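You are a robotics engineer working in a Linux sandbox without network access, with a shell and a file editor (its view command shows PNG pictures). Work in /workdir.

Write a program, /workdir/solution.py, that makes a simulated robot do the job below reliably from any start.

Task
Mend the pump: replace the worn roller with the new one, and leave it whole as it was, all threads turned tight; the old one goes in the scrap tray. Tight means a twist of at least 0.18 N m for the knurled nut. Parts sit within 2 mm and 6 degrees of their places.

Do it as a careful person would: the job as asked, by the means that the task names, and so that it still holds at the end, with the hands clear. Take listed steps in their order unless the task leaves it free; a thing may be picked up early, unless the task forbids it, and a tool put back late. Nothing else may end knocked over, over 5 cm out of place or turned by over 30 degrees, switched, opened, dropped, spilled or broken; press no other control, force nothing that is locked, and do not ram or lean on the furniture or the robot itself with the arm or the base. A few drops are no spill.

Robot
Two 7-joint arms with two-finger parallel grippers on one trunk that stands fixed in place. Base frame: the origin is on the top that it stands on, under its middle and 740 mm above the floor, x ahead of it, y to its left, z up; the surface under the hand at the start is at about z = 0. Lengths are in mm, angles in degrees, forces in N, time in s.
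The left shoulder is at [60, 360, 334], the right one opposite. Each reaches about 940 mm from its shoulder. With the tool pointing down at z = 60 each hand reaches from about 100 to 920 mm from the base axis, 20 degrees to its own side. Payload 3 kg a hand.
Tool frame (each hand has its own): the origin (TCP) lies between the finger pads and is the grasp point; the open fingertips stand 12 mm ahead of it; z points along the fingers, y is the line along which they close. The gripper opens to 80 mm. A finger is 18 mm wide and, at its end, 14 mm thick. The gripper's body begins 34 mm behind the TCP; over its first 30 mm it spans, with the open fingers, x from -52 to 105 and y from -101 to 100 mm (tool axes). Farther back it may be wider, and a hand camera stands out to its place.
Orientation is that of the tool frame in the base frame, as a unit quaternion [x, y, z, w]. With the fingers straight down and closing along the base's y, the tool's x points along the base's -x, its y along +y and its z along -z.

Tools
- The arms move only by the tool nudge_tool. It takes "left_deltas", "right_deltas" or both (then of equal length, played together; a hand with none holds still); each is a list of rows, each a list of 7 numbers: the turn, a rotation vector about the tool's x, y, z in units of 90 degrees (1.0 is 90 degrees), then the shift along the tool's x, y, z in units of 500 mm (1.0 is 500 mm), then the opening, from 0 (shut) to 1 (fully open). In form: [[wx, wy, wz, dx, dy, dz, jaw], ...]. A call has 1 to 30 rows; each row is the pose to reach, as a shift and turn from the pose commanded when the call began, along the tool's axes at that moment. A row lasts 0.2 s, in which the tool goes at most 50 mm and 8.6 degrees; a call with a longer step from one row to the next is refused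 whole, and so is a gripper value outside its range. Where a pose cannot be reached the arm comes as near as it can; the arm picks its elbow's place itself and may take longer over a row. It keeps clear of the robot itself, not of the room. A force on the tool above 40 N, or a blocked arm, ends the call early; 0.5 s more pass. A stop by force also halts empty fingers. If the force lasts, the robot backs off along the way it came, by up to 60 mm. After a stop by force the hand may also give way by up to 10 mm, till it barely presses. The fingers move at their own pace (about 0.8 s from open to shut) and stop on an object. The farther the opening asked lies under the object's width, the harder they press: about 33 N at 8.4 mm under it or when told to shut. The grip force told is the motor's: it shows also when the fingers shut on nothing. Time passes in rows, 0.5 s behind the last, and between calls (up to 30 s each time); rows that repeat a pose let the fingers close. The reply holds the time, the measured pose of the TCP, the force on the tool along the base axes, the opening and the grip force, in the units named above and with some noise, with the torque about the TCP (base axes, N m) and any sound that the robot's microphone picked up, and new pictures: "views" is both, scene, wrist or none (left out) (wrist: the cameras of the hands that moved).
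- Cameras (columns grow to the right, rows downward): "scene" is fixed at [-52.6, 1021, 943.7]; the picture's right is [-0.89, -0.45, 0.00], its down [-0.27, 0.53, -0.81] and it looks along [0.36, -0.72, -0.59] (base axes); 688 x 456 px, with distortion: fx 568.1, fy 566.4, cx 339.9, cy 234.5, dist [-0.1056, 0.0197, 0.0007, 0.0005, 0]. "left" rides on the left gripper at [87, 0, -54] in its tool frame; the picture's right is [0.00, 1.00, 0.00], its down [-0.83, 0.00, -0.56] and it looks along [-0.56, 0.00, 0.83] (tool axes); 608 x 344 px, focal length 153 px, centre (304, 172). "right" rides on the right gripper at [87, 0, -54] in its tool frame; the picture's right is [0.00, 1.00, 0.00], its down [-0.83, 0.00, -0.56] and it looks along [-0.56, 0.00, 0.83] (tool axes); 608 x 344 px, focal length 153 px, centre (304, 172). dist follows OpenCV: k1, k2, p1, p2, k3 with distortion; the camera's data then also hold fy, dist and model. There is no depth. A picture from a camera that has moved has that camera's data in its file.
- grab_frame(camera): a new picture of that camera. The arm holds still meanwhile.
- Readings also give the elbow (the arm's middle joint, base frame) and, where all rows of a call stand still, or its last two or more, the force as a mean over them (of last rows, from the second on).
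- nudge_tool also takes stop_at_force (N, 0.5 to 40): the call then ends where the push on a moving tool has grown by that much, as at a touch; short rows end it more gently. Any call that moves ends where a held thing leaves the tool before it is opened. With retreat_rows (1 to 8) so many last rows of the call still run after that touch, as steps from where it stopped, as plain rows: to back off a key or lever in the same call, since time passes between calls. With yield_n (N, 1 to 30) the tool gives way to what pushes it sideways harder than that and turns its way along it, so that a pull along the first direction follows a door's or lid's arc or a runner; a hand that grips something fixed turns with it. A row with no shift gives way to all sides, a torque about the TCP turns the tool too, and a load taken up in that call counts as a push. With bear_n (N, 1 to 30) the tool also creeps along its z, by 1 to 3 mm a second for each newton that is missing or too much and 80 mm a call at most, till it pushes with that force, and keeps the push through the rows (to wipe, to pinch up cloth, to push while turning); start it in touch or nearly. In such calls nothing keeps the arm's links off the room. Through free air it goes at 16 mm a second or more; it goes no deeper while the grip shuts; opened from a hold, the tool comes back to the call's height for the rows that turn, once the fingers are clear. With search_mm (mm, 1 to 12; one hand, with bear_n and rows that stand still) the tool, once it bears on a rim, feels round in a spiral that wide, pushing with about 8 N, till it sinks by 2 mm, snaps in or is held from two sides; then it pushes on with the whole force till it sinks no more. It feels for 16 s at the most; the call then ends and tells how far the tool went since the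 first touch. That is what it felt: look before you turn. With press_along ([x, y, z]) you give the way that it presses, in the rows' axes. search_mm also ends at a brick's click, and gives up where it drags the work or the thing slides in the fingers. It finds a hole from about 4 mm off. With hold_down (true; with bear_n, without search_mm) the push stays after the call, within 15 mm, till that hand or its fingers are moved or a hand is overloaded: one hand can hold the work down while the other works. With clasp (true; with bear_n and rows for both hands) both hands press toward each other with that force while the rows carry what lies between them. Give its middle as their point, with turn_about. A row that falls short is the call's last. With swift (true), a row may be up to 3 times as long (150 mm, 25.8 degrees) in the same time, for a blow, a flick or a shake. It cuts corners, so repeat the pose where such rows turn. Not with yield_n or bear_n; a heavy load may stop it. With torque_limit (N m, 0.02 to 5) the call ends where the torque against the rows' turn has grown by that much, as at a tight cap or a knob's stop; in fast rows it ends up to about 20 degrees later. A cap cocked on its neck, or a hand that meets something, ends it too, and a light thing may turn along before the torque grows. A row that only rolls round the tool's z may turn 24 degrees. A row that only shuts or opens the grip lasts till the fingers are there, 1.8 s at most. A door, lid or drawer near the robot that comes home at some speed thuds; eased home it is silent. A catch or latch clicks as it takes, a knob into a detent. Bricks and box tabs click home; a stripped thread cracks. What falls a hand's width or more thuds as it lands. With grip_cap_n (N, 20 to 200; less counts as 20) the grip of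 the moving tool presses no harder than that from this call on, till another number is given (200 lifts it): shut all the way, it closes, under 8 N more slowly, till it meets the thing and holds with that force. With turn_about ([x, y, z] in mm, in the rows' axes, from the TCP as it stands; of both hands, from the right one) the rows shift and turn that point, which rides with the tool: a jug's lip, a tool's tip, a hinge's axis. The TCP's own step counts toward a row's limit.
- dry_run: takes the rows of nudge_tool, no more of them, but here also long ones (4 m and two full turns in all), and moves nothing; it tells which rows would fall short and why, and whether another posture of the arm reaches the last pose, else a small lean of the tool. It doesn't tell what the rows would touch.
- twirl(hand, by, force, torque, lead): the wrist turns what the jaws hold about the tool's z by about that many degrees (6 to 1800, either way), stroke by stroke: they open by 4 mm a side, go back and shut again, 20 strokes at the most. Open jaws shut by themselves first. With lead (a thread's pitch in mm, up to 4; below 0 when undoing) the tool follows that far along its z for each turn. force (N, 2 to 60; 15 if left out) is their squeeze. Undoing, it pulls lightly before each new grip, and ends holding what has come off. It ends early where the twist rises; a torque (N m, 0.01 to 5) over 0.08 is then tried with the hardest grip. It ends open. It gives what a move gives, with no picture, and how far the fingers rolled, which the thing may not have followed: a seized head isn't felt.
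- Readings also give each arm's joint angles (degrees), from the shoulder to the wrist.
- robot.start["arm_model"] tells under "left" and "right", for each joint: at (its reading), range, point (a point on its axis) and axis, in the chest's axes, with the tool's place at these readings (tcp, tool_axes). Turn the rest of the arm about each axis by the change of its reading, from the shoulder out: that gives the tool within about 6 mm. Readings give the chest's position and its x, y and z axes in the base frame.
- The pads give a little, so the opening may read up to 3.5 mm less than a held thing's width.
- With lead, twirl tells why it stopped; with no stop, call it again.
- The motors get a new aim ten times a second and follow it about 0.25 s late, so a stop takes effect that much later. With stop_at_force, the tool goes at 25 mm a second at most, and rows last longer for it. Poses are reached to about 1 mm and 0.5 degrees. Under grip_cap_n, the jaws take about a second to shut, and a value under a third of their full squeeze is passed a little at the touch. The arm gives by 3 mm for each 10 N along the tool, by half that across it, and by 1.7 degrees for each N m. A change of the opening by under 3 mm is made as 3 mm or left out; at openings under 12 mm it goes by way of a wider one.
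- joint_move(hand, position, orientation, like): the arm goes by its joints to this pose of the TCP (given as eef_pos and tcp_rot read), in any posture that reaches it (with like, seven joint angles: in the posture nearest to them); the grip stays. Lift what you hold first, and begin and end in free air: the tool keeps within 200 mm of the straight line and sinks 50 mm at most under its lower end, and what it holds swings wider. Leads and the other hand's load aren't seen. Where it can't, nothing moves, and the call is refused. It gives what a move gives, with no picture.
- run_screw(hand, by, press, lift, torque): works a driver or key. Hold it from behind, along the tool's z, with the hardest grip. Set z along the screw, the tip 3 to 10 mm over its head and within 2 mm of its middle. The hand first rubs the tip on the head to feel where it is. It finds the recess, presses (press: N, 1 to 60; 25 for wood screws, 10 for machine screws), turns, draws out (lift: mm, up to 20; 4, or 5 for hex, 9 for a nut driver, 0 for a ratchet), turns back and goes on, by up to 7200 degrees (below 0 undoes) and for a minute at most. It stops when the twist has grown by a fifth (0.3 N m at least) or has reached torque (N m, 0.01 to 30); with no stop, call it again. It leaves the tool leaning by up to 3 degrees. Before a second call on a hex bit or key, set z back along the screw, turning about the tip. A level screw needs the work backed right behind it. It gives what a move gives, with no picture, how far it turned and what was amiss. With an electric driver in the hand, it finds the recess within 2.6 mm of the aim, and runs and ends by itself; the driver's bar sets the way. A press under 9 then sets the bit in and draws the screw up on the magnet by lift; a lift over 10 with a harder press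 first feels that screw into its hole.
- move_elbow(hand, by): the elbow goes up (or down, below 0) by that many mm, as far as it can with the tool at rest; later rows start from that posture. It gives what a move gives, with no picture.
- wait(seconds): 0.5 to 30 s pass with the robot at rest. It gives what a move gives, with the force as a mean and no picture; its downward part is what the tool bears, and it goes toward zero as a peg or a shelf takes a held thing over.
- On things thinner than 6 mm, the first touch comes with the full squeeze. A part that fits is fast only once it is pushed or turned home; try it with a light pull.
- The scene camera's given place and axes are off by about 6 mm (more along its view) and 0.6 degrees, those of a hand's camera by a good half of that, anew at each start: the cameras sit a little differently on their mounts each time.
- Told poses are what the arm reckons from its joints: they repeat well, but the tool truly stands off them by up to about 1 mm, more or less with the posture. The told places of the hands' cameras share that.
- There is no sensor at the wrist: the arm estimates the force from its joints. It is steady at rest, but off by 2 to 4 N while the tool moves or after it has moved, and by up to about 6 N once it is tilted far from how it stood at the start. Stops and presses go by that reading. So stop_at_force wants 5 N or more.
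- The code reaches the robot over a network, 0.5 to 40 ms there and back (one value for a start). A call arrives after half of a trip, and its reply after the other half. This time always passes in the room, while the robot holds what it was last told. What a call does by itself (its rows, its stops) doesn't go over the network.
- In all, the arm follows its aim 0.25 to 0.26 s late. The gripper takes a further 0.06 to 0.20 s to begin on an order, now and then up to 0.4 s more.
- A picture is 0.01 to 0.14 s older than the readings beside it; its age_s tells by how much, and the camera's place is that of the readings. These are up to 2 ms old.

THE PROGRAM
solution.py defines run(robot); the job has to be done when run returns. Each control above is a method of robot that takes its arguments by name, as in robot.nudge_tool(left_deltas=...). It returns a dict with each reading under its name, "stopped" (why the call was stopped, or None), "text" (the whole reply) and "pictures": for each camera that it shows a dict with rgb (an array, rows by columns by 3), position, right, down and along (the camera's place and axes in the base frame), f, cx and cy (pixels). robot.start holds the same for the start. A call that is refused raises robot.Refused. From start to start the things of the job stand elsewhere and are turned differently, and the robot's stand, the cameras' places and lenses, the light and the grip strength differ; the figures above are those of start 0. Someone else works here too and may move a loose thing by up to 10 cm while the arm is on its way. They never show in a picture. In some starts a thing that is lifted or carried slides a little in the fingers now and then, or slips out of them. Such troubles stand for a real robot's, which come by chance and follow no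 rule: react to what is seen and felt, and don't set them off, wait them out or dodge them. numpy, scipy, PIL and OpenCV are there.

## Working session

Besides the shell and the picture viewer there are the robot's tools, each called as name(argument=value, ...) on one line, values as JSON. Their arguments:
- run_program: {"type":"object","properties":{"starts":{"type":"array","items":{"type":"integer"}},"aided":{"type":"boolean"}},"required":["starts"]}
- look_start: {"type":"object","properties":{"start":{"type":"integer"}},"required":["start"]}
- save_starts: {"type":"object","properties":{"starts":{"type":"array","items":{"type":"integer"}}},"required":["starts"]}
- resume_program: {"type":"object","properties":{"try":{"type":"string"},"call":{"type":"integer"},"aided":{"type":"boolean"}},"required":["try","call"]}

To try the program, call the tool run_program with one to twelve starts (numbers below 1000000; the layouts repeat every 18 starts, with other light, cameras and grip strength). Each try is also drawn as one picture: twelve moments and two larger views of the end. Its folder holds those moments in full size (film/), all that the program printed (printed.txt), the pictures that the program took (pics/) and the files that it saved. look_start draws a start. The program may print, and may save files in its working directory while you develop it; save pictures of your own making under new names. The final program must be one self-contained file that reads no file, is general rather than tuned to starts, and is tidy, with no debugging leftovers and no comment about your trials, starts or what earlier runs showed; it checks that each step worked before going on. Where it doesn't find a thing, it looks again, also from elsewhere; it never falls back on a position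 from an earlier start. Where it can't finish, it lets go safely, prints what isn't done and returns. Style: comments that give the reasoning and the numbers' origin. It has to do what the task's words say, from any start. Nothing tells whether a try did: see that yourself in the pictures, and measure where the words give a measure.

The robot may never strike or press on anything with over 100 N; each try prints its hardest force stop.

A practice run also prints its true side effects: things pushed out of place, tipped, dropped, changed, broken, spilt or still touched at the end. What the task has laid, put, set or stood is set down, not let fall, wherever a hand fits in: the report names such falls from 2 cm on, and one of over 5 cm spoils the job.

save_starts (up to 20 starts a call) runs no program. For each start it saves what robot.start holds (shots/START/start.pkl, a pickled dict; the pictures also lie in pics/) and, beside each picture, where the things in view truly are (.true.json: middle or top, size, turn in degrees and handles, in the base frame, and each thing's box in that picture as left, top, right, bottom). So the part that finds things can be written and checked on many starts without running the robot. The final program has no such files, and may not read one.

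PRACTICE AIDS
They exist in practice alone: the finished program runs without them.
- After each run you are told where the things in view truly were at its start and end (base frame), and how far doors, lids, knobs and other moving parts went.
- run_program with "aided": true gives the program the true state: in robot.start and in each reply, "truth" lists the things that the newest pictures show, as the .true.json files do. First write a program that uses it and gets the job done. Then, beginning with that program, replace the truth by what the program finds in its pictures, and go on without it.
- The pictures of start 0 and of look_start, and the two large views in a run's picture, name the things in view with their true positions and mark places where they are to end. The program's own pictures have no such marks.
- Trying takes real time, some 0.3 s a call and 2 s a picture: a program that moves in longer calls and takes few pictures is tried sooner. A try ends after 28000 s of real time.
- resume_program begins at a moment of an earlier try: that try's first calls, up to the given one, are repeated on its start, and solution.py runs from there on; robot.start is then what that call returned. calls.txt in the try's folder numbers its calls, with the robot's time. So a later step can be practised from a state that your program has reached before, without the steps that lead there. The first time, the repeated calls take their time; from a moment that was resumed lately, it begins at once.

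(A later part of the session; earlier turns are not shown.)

View /workdir/pics/scenes1.png

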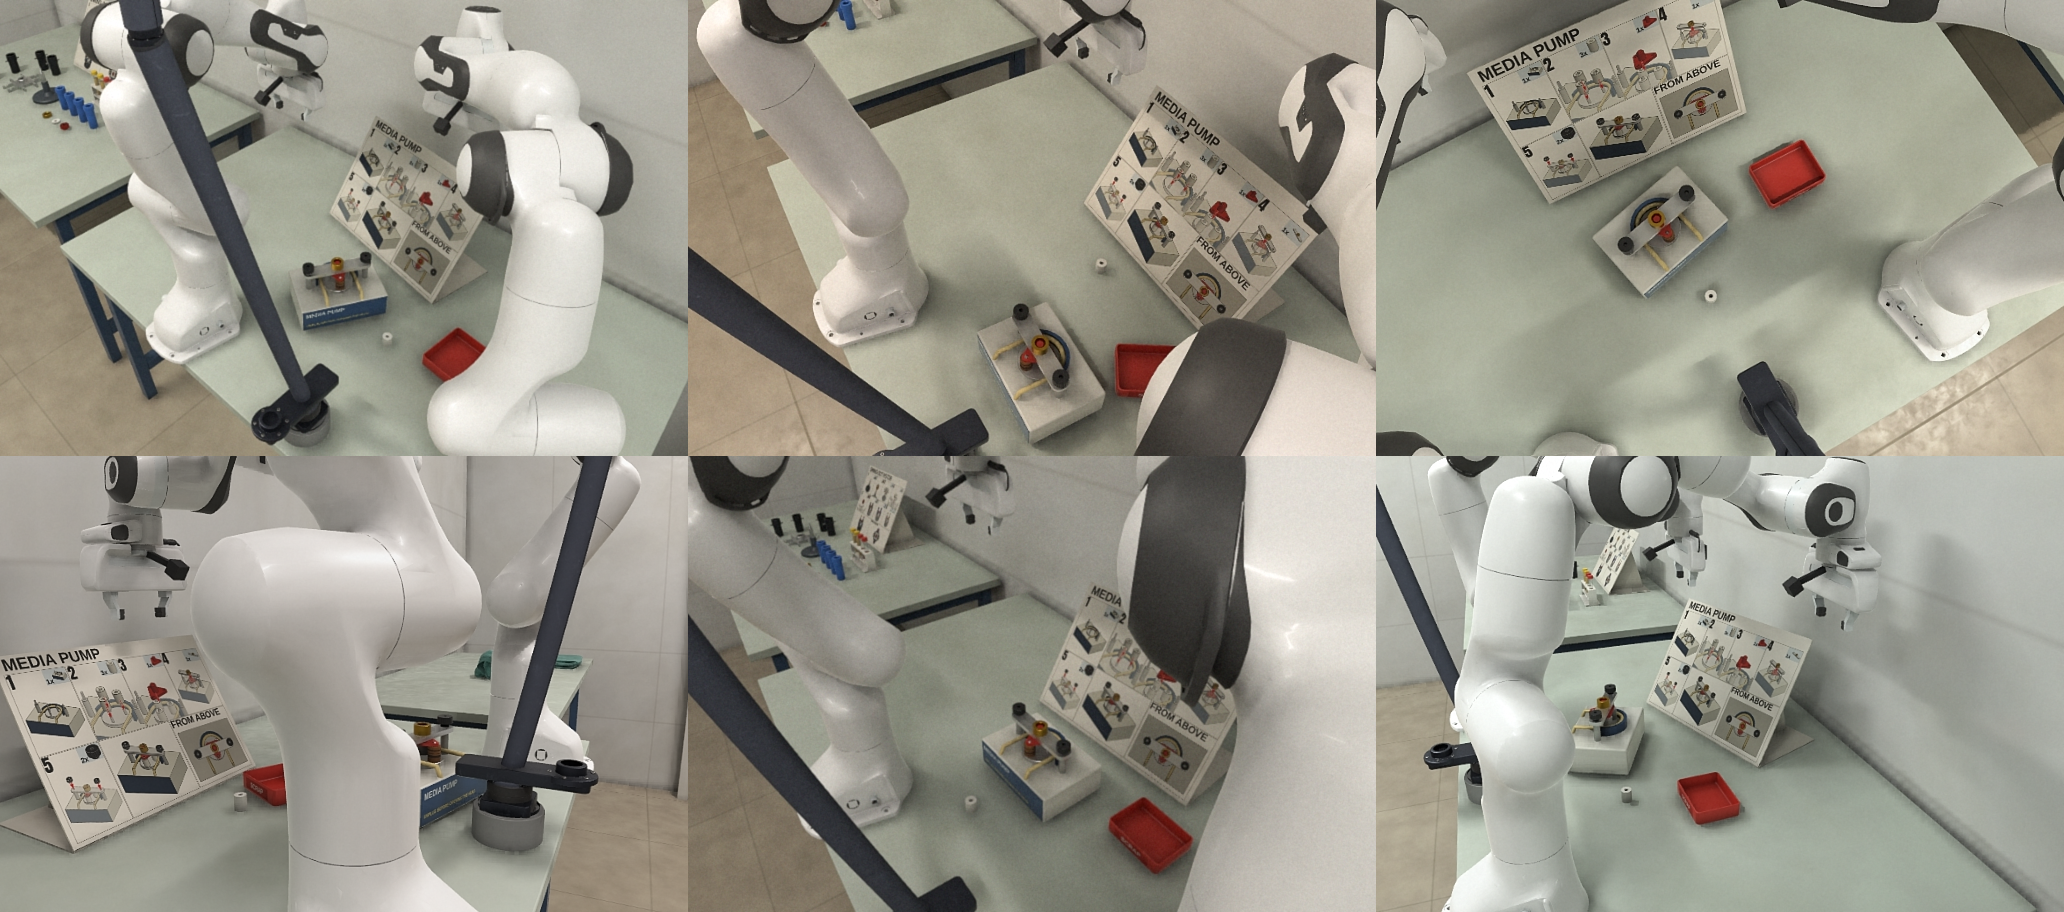

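View /workdir/pics/scenes2.png

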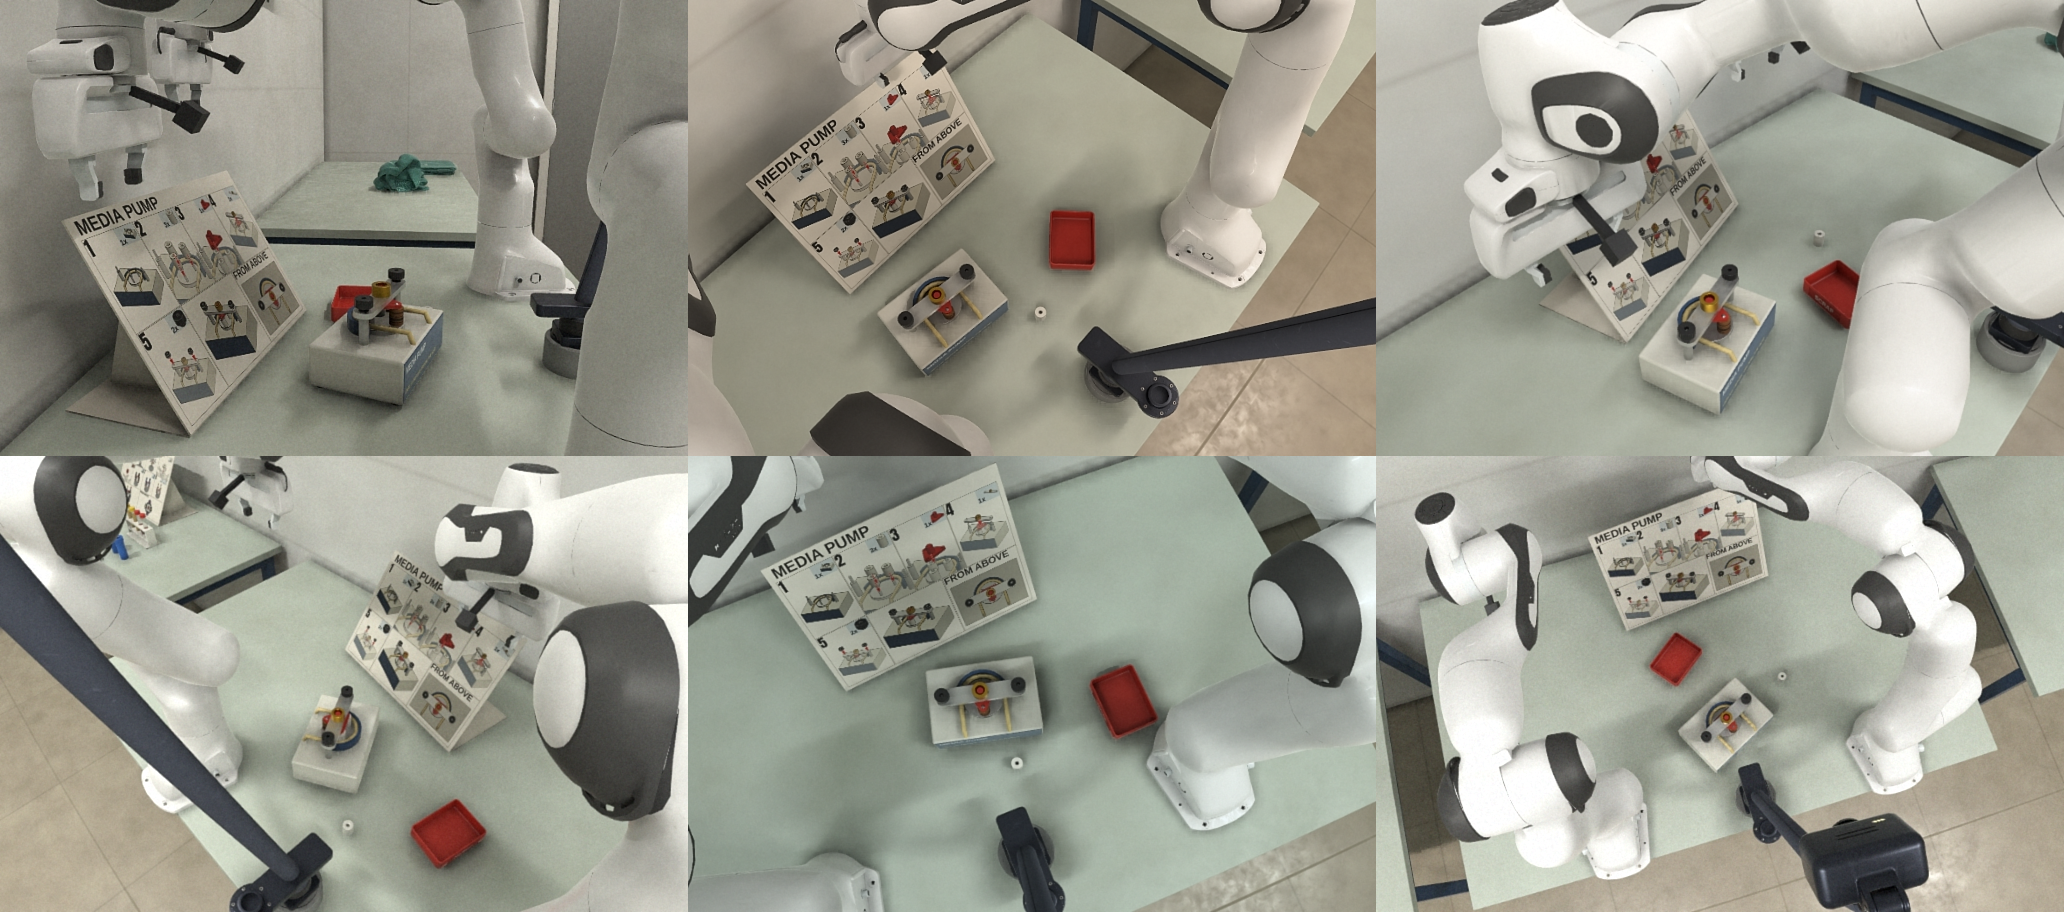

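```bash
cd /workdir; mkdir -p dev; cat > dev/base.py <<'E'
import numpy as np, cv2, pickle, time
from scipy.spatial.transform import Rotation as Rot
DOWN=np.diag([-1.,1.,-1.])
def rz(d): return Rot.from_euler('z',d,degrees=True).as_matrix()
def ry(d): return Rot.from_euler('y',d,degrees=True).as_matrix()
def rx(d): return Rot.from_euler('x',d,degrees=True).as_matrix()
def ori(yaw,pitch=0): return rz(yaw)@DOWN@ry(pitch)
class Arm:
    def __init__(s,robot,side):
        s.r=robot; s.side=side; s.jaw=80.; s.take(robot.start)
    def take(s,rep):
        s.rep=rep
        s.p=np.array(rep[s.side+'_eef_pos'],float); s.R=Rot.from_quat(rep[s.side+'_tcp_rot']).as_matrix()
        s.F=np.array(rep[s.side+'_ft_force']); s.T=np.array(rep[s.side+'_torque']); s.gap=rep[s.side+'_finger_gap']; s.gf=rep[s.side+'_grasp_force']; s.q=rep[s.side+'_joint angles']
        return rep
    def go(s,p=None,R=None,jaw=None,step=45.,hold=0,views='none',**kw):
        p=s.p if p is None else np.array(p,float); R=s.R if R is None else R
        if jaw is not None: s.jaw=jaw
        d=s.R.T@(p-s.p); w=Rot.from_matrix(s.R.T@R).as_rotvec(degrees=True)
        n=max(1,int(np.ceil(max(np.linalg.norm(d)/step,np.linalg.norm(w)/8.))))
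        n=min(n,30)
        rows=[[*(w*k/n/90),*(d*k/n/500),s.jaw/80] for k in range(1,n+1)]
        rows+=[rows[-1]]*hold
        rows=[[float(v) for v in r] for r in rows]
        rep=s.take(s.r.nudge_tool(**{s.side+'_deltas':rows},views=views,**kw))
        s.log('go',p,R)
        return rep
    def log(s,tag,p=None,R=None):
        e='' if p is None else f'err {np.round(s.p-p,1)} {np.round(Rot.from_matrix(s.R@R.T).as_rotvec(degrees=True),2)}'
        print(tag,'t',s.rep['time_s'],s.p,e,'F',s.F,'T',s.T,'gap',s.gap,s.gf,'q',s.q,s.rep['stopped'])
    def snap(s,name=None):
        rep=s.take(s.r.grab_frame(camera=s.side))
        pic=dict(rep['pictures'][s.side]); pic['p']=s.p; pic['R']=s.R; pic['gap']=s.gap; pic['truth']=rep.get('truth')
        if name: pickle.dump(pic,open(name+'.pkl','wb'))
        return pic
E
cat dev/base.py > solution.py; cat >> solution.py <<'E'
def run(robot):
    print(robot.start.keys()); print(robot.start.get('truth'))
    a=Arm(robot,'left')
    c=np.array([298,104,0.]); yaw=3
    a.go([330,104,330],ori(yaw)); a.snap('a0'); print(a.rep['text'])
    a.go([400,-57,250],ori(0,-30)); a.snap('l0')
    a.go([450,-57,230],ori(0,-30)); a.snap('l1')
    a.go([480,50,230],ori(0,-30)); a.snap('l2')
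    a.go([480,-150,230],ori(0,-30)); a.snap('l3')
    a.go([330,104,260],ori(yaw)); a.snap('a1')
    a.go([330,104,260],ori(yaw,34)); a.snap('a2')
    a.go([298,104,165],ori(yaw)); a.snap('a3')
    a.go([298,104,165],ori(yaw-45)); a.snap('a4')
    a.go([298,104,165],ori(yaw-90)); a.snap('a5')
    a.go([298,104,165],ori(yaw-135)); a.snap('a6')
    a.go([298,104,165],ori(yaw-180)); a.snap('a7')
E
```

```text
(no output)
```

run_program(starts=[3], aided=true)

```text
start 3: the program crashed; ended at 2 s after 2 calls; force stops 0; side effects: none; picture: runs/003_start3/film.png
truly, at the start (base frame, mm): media pump middle [298.0, 104.0, 65.0], turned -87.0 degrees; roller middle [311.0, 83.0, 89.0], turned -87.0 degrees; roller middle [309.0, 125.0, 89.0], turned -87.0 degrees; roller middle [261.0, -236.0, 13.0], turned 52.0 degrees; roller plate middle [292.0, 103.0, 116.0], turned -87.0 degrees; bearing bridge middle [298.0, 104.0, 121.0], turned -87.0 degrees; knurled nut middle [295.0, 170.0, 126.0], turned -87.0 degrees; knurled nut middle [301.0, 38.0, 126.0], turned -87.0 degrees; worn roller middle [274.0, 103.0, 89.0], turned -87.0 degrees; scrap tray top [355.0, -183.0, 4.0], turned -80.0 degrees; leaflet middle [624.0, -57.0, 133.0], turned -83.0 degrees
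truly, at the end (base frame, mm): media pump middle [298.0, 104.0, 65.0], turned -87.0 degrees; roller middle [261.0, -236.0, 13.0], turned 52.0 degrees; roller plate middle [292.0, 103.0, 116.0], turned -87.0 degrees; bearing bridge middle [298.0, 104.0, 121.0], turned -87.0 degrees; knurled nut middle [295.0, 170.0, 126.0], turned -87.0 degrees; knurled nut middle [301.0, 38.0, 126.0], turned -87.0 degrees; worn roller middle [274.0, 103.0, 89.0], turned -87.0 degrees; scrap tray top [355.0, -183.0, 4.0], turned -80.0 degrees; leaflet middle [624.0, -57.0, 133.0], turned -83.0 degrees; scrap tray middle [355.0, -183.0, 15.0], turned -80.0 degrees
_torque', 'right_finger_gap', 'right_grasp_force', 'right_joint angles', 'right_elbow', 'chest position', 'chest axes', 'truth', 'pictures', 'arm_model'])
[{'name': 'media pump', 'centre': [298.0, 104.0, 65.0], 'size': [200.0, 140.0, 129.0], 'yaw': -87.0, 'tilt': 0, 'foot_top_z': [0.0, 129.0]}, {'name': 'roller', 'centre': [311.0, 83.0, 89.0], 'size': [21.0, 21.0, 26.0], 'yaw': -87.0, 'tilt': 0, 'foot_top_z': [76.0, 102.0]}, {'name': 'roller', 'centre': [309.0, 125.0, 89.0], 'size': [21.0, 21.0, 26.0], 'yaw': -87.0, 'tilt': 0, 'foot_top_z': [76.0, 102.0]}, {'name': 'roller', 'centre': [261.0, -236.0, 13.0], 'size': [21.0, 21.0, 26.0], 'yaw': 52.0, 'tilt': 0, 'foot_top_z': [0.0, 26.0]}, {'name': 'roller plate', 'centre': [292.0, 103.0, 116.0], 'size': [57.0, 51.0, 27.0], 'yaw': -87.0, 'tilt': 0, 'foot_top_z': [102.0, 129.0]}, {'name': 'bearing bridge', 'centre': [298.0, 104.0, 121.0], 'size': [156.0, 30.0, 24.0], 'yaw': -87.0, 'tilt': 0, 'foot_top_z': [109.0, 133.0]}, {'name': 'knurled nut', 'centre': [295.0, 170.0, 126.0], 'size': [26.0, 26.0, 18.0], 'yaw': -87.0, 'tilt': 0, 'foot_top_z': [117.0, 135.0]}, {'name': 'knurled nut',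 'centre': [301.0, 38.0, 126.0], 'size': [26.0, 26.0, 18.0], 'yaw': -87.0, 'tilt': 0, 'foot_top_z': [117.0, 135.0]}, {'name': 'worn roller', 'centre': [274.0, 103.0, 89.0], 'size': [21.0, 21.0, 26.0], 'yaw': -87.0, 'tilt': 0, 'foot_top_z': [76.0, 102.0]}, {'name': 'scrap tray', 'top': [355.0, -183.0, 4.0], 'size': [110.0, 80.0], 'yaw': -80.0}, {'name': 'leaflet', 'centre': [624.0, -57.0, 133.0], 'size': [420.0, 193.0, 265.0], 'yaw': -83.0, 'tilt': 0, 'foot_top_z': [0.0, 265.0]}]
go t 2.1 [328.7 103.6 330.4] err [-1.3 -0.4  0.4] [-0.11 -0.   -0.25] F [1.1 2.1 1. ] T [-0.43  0.12  0.06] gap 80.0 0.0 q [18.4, -34.2, 23.3, 149.4, 14.5, 63.2, 34.2] None
Traceback (most recent call last):
  File "solution.py", line 40, in run
    a.go([330,104,330],ori(yaw)); a.snap('a0'); print(a.rep['text'])
                                  ~~~~~~^^^^^^
  File "solution.py", line 32, in snap
    rep=s.take(s.r.grab_frame(camera=s.side))
  File "solution.py", line 13, in take
    s.p=np.array(rep[s.side+'_eef_pos'],float); s.R=Rot.from_quat(rep[s.side+'_tcp_rot']).as_matrix()
                 ~~~^^^^^^^^^^^^^^^^^^^
KeyError: 'left_eef_pos'
```

```bash
cd /workdir; python3 - <<'E'
s=open('dev/base.py').read()
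s=s.replace("rep=s.take(s.r.grab_frame(camera=s.side))","rep=s.r.grab_frame(camera=s.side)")
open('dev/base.py','w').write(s)
t=open('solution.py').read()
t=t.replace("rep=s.take(s.r.grab_frame(camera=s.side))","rep=s.r.grab_frame(camera=s.side)").replace("    print(robot.start.keys()); print(robot.start.get('truth'))\n","    r=robot.grab_frame(camera='left'); print(r.keys(), r['text'])\n")
open('solution.py','w').write(t)
E
```

```text
(no output)
```

run_program(starts=[3], aided=true)

```text
start 3: the program ran to its end; ended at 19 s after 25 calls; force stops 0; side effects: none; picture: runs/004_start3/film.png
truly, at the start (base frame, mm): media pump middle [298.0, 104.0, 65.0], turned -87.0 degrees; roller middle [311.0, 83.0, 89.0], turned -87.0 degrees; roller middle [309.0, 125.0, 89.0], turned -87.0 degrees; roller middle [261.0, -236.0, 13.0], turned 52.0 degrees; roller plate middle [292.0, 103.0, 116.0], turned -87.0 degrees; bearing bridge middle [298.0, 104.0, 121.0], turned -87.0 degrees; knurled nut middle [295.0, 170.0, 126.0], turned -87.0 degrees; knurled nut middle [301.0, 38.0, 126.0], turned -87.0 degrees; worn roller middle [274.0, 103.0, 89.0], turned -87.0 degrees; scrap tray top [355.0, -183.0, 4.0], turned -80.0 degrees; leaflet middle [624.0, -57.0, 133.0], turned -83.0 degrees
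truly, at the end (base frame, mm): media pump middle [298.0, 104.0, 65.0], turned -87.0 degrees; roller middle [311.0, 83.0, 89.0], turned -87.0 degrees; roller middle [309.0, 125.0, 89.0], turned -87.0 degrees; roller middle [261.0, -236.0, 13.0], turned 52.0 degrees; roller plate middle [292.0, 103.0, 116.0], turned -87.0 degrees; bearing bridge middle [298.0, 104.0, 121.0], turned -87.0 degrees; knurled nut middle [295.0, 170.0, 126.0], turned -87.0 degrees; knurled nut middle [301.0, 38.0, 126.0], turned -87.0 degrees; worn roller middle [274.0, 103.0, 89.0], turned -87.0 degrees; scrap tray top [355.0, -183.0, 4.0], turned -80.0 degrees; scrap tray middle [355.0, -183.0, 15.0], turned -80.0 degrees; leaflet middle [624.0, -57.0, 133.0], turned -83.0 degrees
 80.0
left_grasp_force: 0.0
left_joint angles: [18.3, -34.2, 23.3, 149.3, 14.4, 63.2, 34.3]
left_elbow: [-58.9, 364.9, 638.0]
right_eef_pos: [606.5, -125.3, 418.9]
right_tcp_rot: [0.0, 1.0, 0.0, 0.0]
right_ft_force: [0.0, -0.2, 0.1]
right_torque: [0.02, -0.02, 0.02]
right_finger_gap: 80.0
right_grasp_force: 0.1
right_joint angles: [18.4, 5.8, 5.1, 98.4, -0.5, 75.8, 23.6]
right_elbow: [166.0, -317.0, 640.0]
left joints allow a turn about the tool's z of: [310.0, -120.0]
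chest position: [0.0, 0.0, 333.8]
chest axes: [[1.0, 0.0, 0.0], [0.0, 1.0, 0.0], [0.0, 0.0, 1.0]]
go t 3.7 [399.9 -56.5 249. ] err [-0.1  0.5 -1. ] [ 0.3  -0.02  0.2 ] F [0.5 2.1 0.4] T [-0.34  0.28 -0.09] gap 80.0 0.0 q [-11.6, -0.4, 65.8, 136.5, -45.9, 34.2, 91.0] None
go t 4.7 [450.4 -58.  229.9] err [ 0.4 -1.  -0.1] [-0.22  0.09 -0.06] F [1.4 1.  0. ] T [-0.29  0.08 -0.15] gap 80.0 0.1 q [-11.7, 14.6, 62.8, 129.7, -62.8, 39.5, 97.2] None
go t 5.8 [480.3  51.9 230.4] err [0.3 1.9 0.4] [-0.33  0.09 -0.09] F [ 0.3 -0.2 -0.1] T [-0.14  0.08  0.08] gap 80.0 0.1 q [-25.0, -3.7, 60.6, 143.8, -47.0, 18.8, 78.6] None
go t 7.3 [ 479.8 -151.   227.7] err [-0.2 -1.  -2.3] [0.72 0.09 0.43] F [ 2.2  1.6 -1.4] T [-0.31  0.16 -0.1 ] gap 80.0 0.0 q [5.4, 33.5, 56.5, 108.9, -70.0, 55.8, 98.4] None
go t 9.3 [331.7 105.3 258.7] err [ 1.7  1.3 -1.3] [-0.56 -0.47 -0.48] F [ 1.  -1.1  0.8] T [-0.02 -0.01  0.07] gap 80.0 0.1 q [-77.8, 46.8, 121.3, 153.4, -44.3, 63.0, 79.7] None
go t 10.8 [330.2 103.9 259.8] err [ 0.2 -0.1 -0.2] [ 0.17  0.45 -0.06] F [ 0.6 -0.2  0.6] T [-0.42  0.13  0.03] gap 80.0 0.1 q [-62.1, 49.6, 101.5, 138.0, -19.9, 79.6, 65.8] None
go t 12.4 [298.1 103.9 164.6] err [ 0.1 -0.1 -0.4] [0.23 0.01 0.21] F [ 0.8 -0.5  0.6] T [-0.08  0.14  0.1 ] gap 80.0 0.1 q [-72.4, 34.2, 110.3, 161.3, -49.6, 44.1, 85.1] None
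go t 14.1 [298.  103.8 165. ] err [ 0.  -0.2  0. ] [ 0.   0.  -0.2] F [1.8 0.7 1. ] T [-0.17  0.32  0.05] gap 80.0 0.0 q [-67.9, 42.3, 105.2, 160.3, -57.4, 50.4, 44.9] None
go t 15.8 [298.  104.3 165.4] err [0.  0.3 0.4] [-0.08 -0.08 -0.08] F [-0.1  0.6  0.7] T [-0.31 -0.02  0.  ] gap 80.0 0.1 q [-65.2, 50.0, 102.3, 159.5, -63.2, 56.8, 3.6] None
go t 17.5 [298.2 103.8 165. ] err [ 0.2 -0.2  0. ] [-0.3   0.12 -0.1 ] F [0.9 1.2 1.3] T [-0.39  0.2   0.07] gap 80.0 0.1 q [-63.1, 57.3, 100.2, 158.9, -67.9, 62.9, -38.7] None
go t 19.2 [297.9 104.2 165.2] err [-0.1  0.2  0.2] [0.23 0.01 0.09] F [0.  1.  1.1] T [-0.21  0.15 -0.13] gap 80.0 0.1 q [-61.7, 62.5, 99.4, 158.4, -70.8, 68.1, -81.7] None
```

```bash
cd /workdir; ls runs/004_start3 runs/004_start3/*/; head -20 runs/004_start3/printed.txt; cat runs/004_start3/calls.txt | head -8; cat > dev/mont.py <<'E'
import sys,pickle,numpy as np,cv2
from PIL import Image
def load(f):
    if f.endswith('.pkl'): return pickle.load(open(f,'rb'))['rgb']
    return np.array(Image.open(f).convert('RGB'))
def mont(ims,out,cols=2,sc=1.5,crop=None):
    o=[]
    for i in ims:
        if isinstance(i,str): i=load(i)
        if crop: i=i[crop[1]:crop[3],crop[0]:crop[2]]
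        o.append(cv2.resize(i,None,fx=sc,fy=sc,interpolation=cv2.INTER_CUBIC))
    h=max(i.shape[0] for i in o); w=max(i.shape[1] for i in o)
    rows=(len(o)+cols-1)//cols
    M=np.zeros((rows*h,cols*w,3),np.uint8)
    for k,i in enumerate(o): M[k//cols*h:k//cols*h+i.shape[0],k%cols*w:k%cols*w+i.shape[1]]=i
    Image.fromarray(M).save(out)
if __name__=='__main__':
    out,cols,sc,crop=sys.argv[1],int(sys.argv[2]),float(sys.argv[3]),sys.argv[4]
    mont(sys.argv[5:],out,cols,sc,None if crop=='-' else [int(v) for v in crop.split(',')])
E
cd runs/004_start3; python3 ../../dev/mont.py ../../pics/m.png 2 1.6 - l0.pkl l1.pkl l2.pkl l3.pkl;  python3 ../../dev/mont.py ../../pics/m2.png 2 1.5 - a0.pkl a1.pkl a2.pkl a3.pkl a4.pkl a5.pkl a6.pkl a7.pkl
```

```text
runs/004_start3:
a0.pkl
a1.pkl
a2.pkl
a3.pkl
a4.pkl
a5.pkl
a6.pkl
a7.pkl
calls.txt
film
film.png
l0.pkl
l1.pkl
l2.pkl
l3.pkl
pics
printed.txt
solution.py

runs/004_start3/film/:
00_0s.png
01_0s.png
02_6s.png
03_6s.png
04_6s.png
05_11s.png
06_11s.png
07_18s.png
08_18s.png
09_18s.png
10_19s.png
11_19s.png

runs/004_start3/pics/:
000_left.json
000_left.png
000_right.json
000_right.png
000_scene.json
000_scene.png
001_left.json
001_left.png
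003_left.json
003_left.png
005_left.json
005_left.png
007_left.json
007_left.png
010_left.json
010_left.png
012_left.json
012_left.png
014_left.json
014_left.png
017_left.json
017_left.png
019_left.json
019_left.png
021_left.json
021_left.png
023_left.json
023_left.png
026_left.json
026_left.png
028_left.json
028_left.png
dict_keys(['stopped', 'text', 'taken', 'truth', 'pictures']) taken
go t 2.1 [329.3 103.6 330.8] err [-0.7 -0.4  0.8] [-0.11 -0.12 -0.14] F [1.2 1.4 0.9] T [-0.35  0.14  0.07] gap 80.0 0.0 q [18.3, -34.2, 23.3, 149.3, 14.4, 63.2, 34.3] None
time_s: 2.1
left_eef_pos: [329.3, 103.6, 330.8]
left_tcp_rot: [-0.025, 1.0, -0.001, 0.001]
left_ft_force: [1.2, 1.4, 0.9]
left_torque: [-0.35, 0.14, 0.07]
left_finger_gap: 80.0
left_grasp_force: 0.0
left_joint angles: [18.3, -34.2, 23.3, 149.3, 14.4, 63.2, 34.3]
left_elbow: [-58.9, 364.9, 638.0]
right_eef_pos: [606.5, -125.3, 418.9]
right_tcp_rot: [0.0, 1.0, 0.0, 0.0]
right_ft_force: [0.0, -0.2, 0.1]
right_torque: [0.02, -0.02, 0.02]
right_finger_gap: 80.0
right_grasp_force: 0.1
right_joint angles: [18.4, 5.8, 5.1, 98.4, -0.5, 75.8, 23.6]
right_elbow: [166.0, -317.0, 640.0]
left joints allow a turn about the tool's z of: [310.0, -120.0]
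1 0.0 s grab_frame
2 2.1 s nudge_tool
3 2.1 s grab_frame
4 3.7 s nudge_tool
5 3.7 s grab_frame
6 4.7 s nudge_tool
7 4.7 s grab_frame
8 5.8 s nudge_tool
```

View /workdir/pics/m.png

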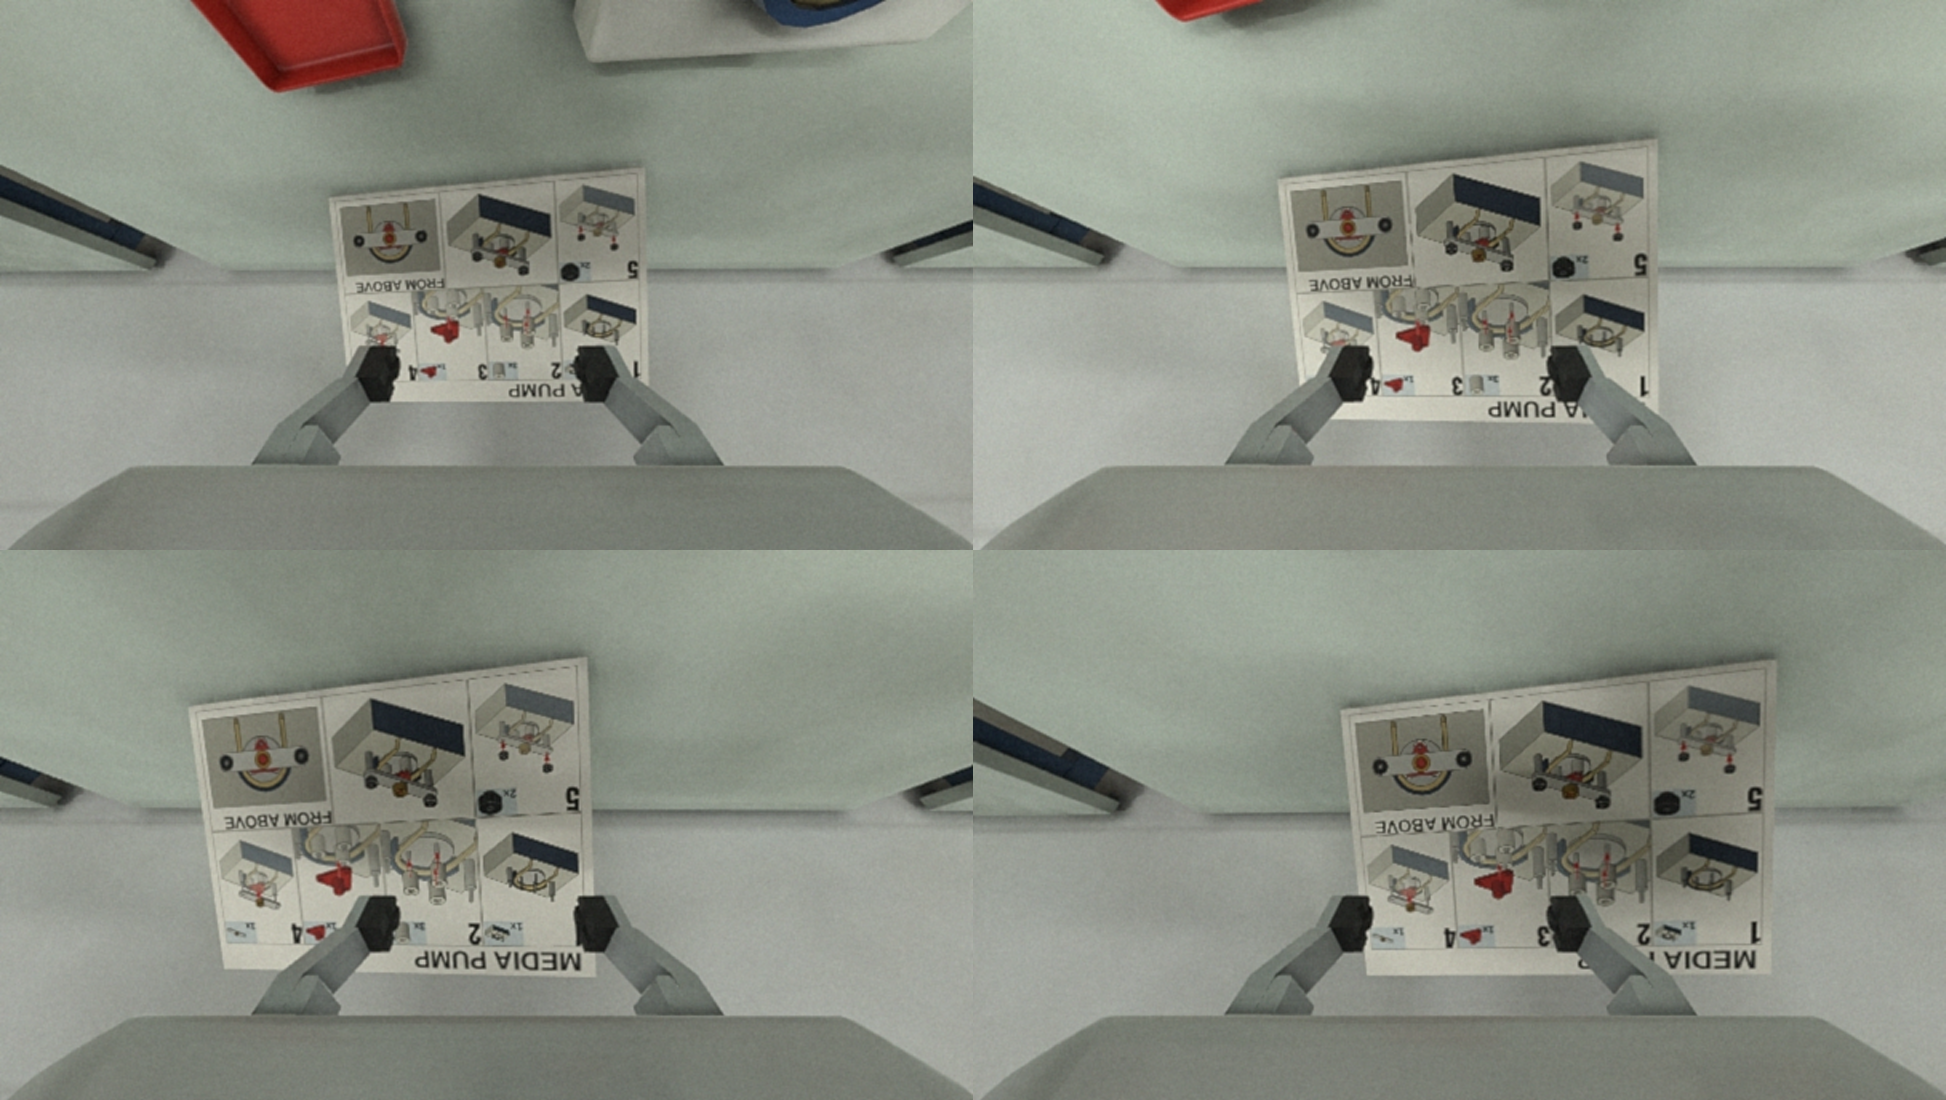

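View /workdir/pics/m2.png

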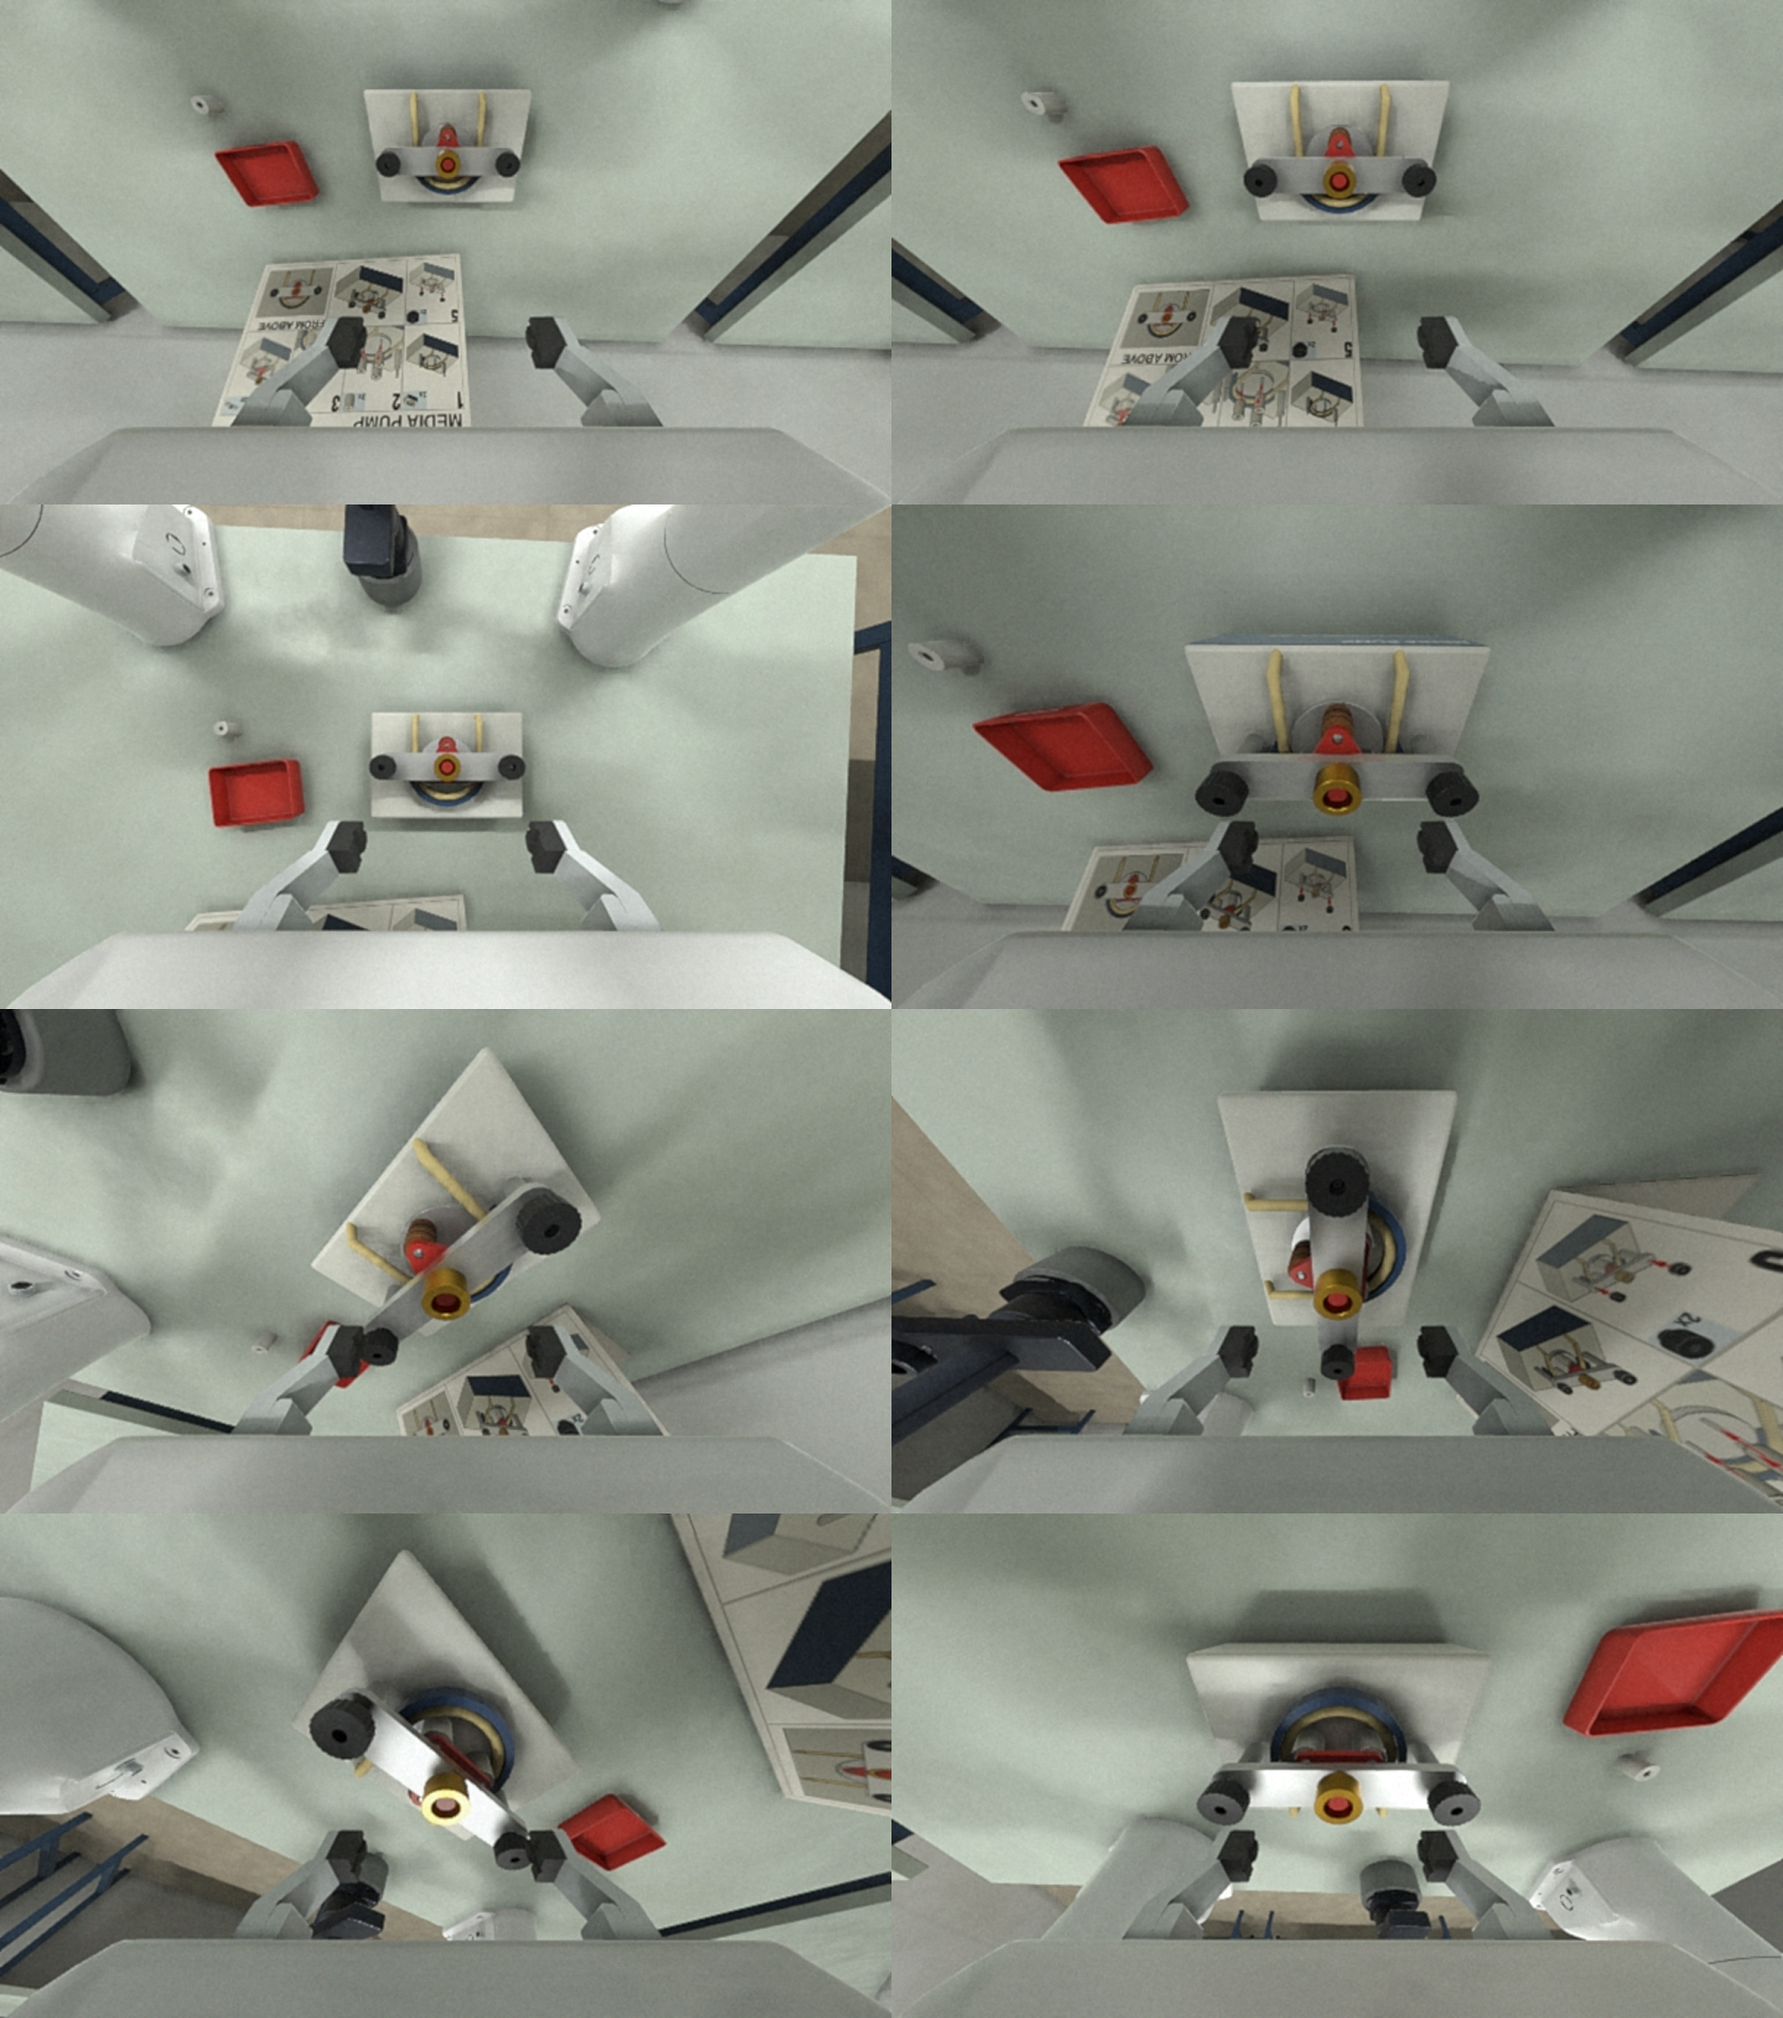

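```bash
cd /workdir; python3 - <<'E'
import sys; sys.path.insert(0,'dev')
from mont import *
d='runs/004_start3/'
a=load(d+'l2.pkl')[60:280,110:390][::-1,::-1]
b=load('shots/9/pics/000_scene.png')[190:400,0:260]
c=load(d+'a3.pkl')[110:230,200:410]
e=load(d+'a5.pkl')[80:260,230:380]
f=load(d+'a4.pkl')[90:250,230:410]
g=load(d+'a7.pkl')[100:230,200:410]
mont([a,b],'pics/m.png',2,3.5)
mont([c,g,e,f],'pics/m2.png',2,4)
E
```

```text
(no output)
```

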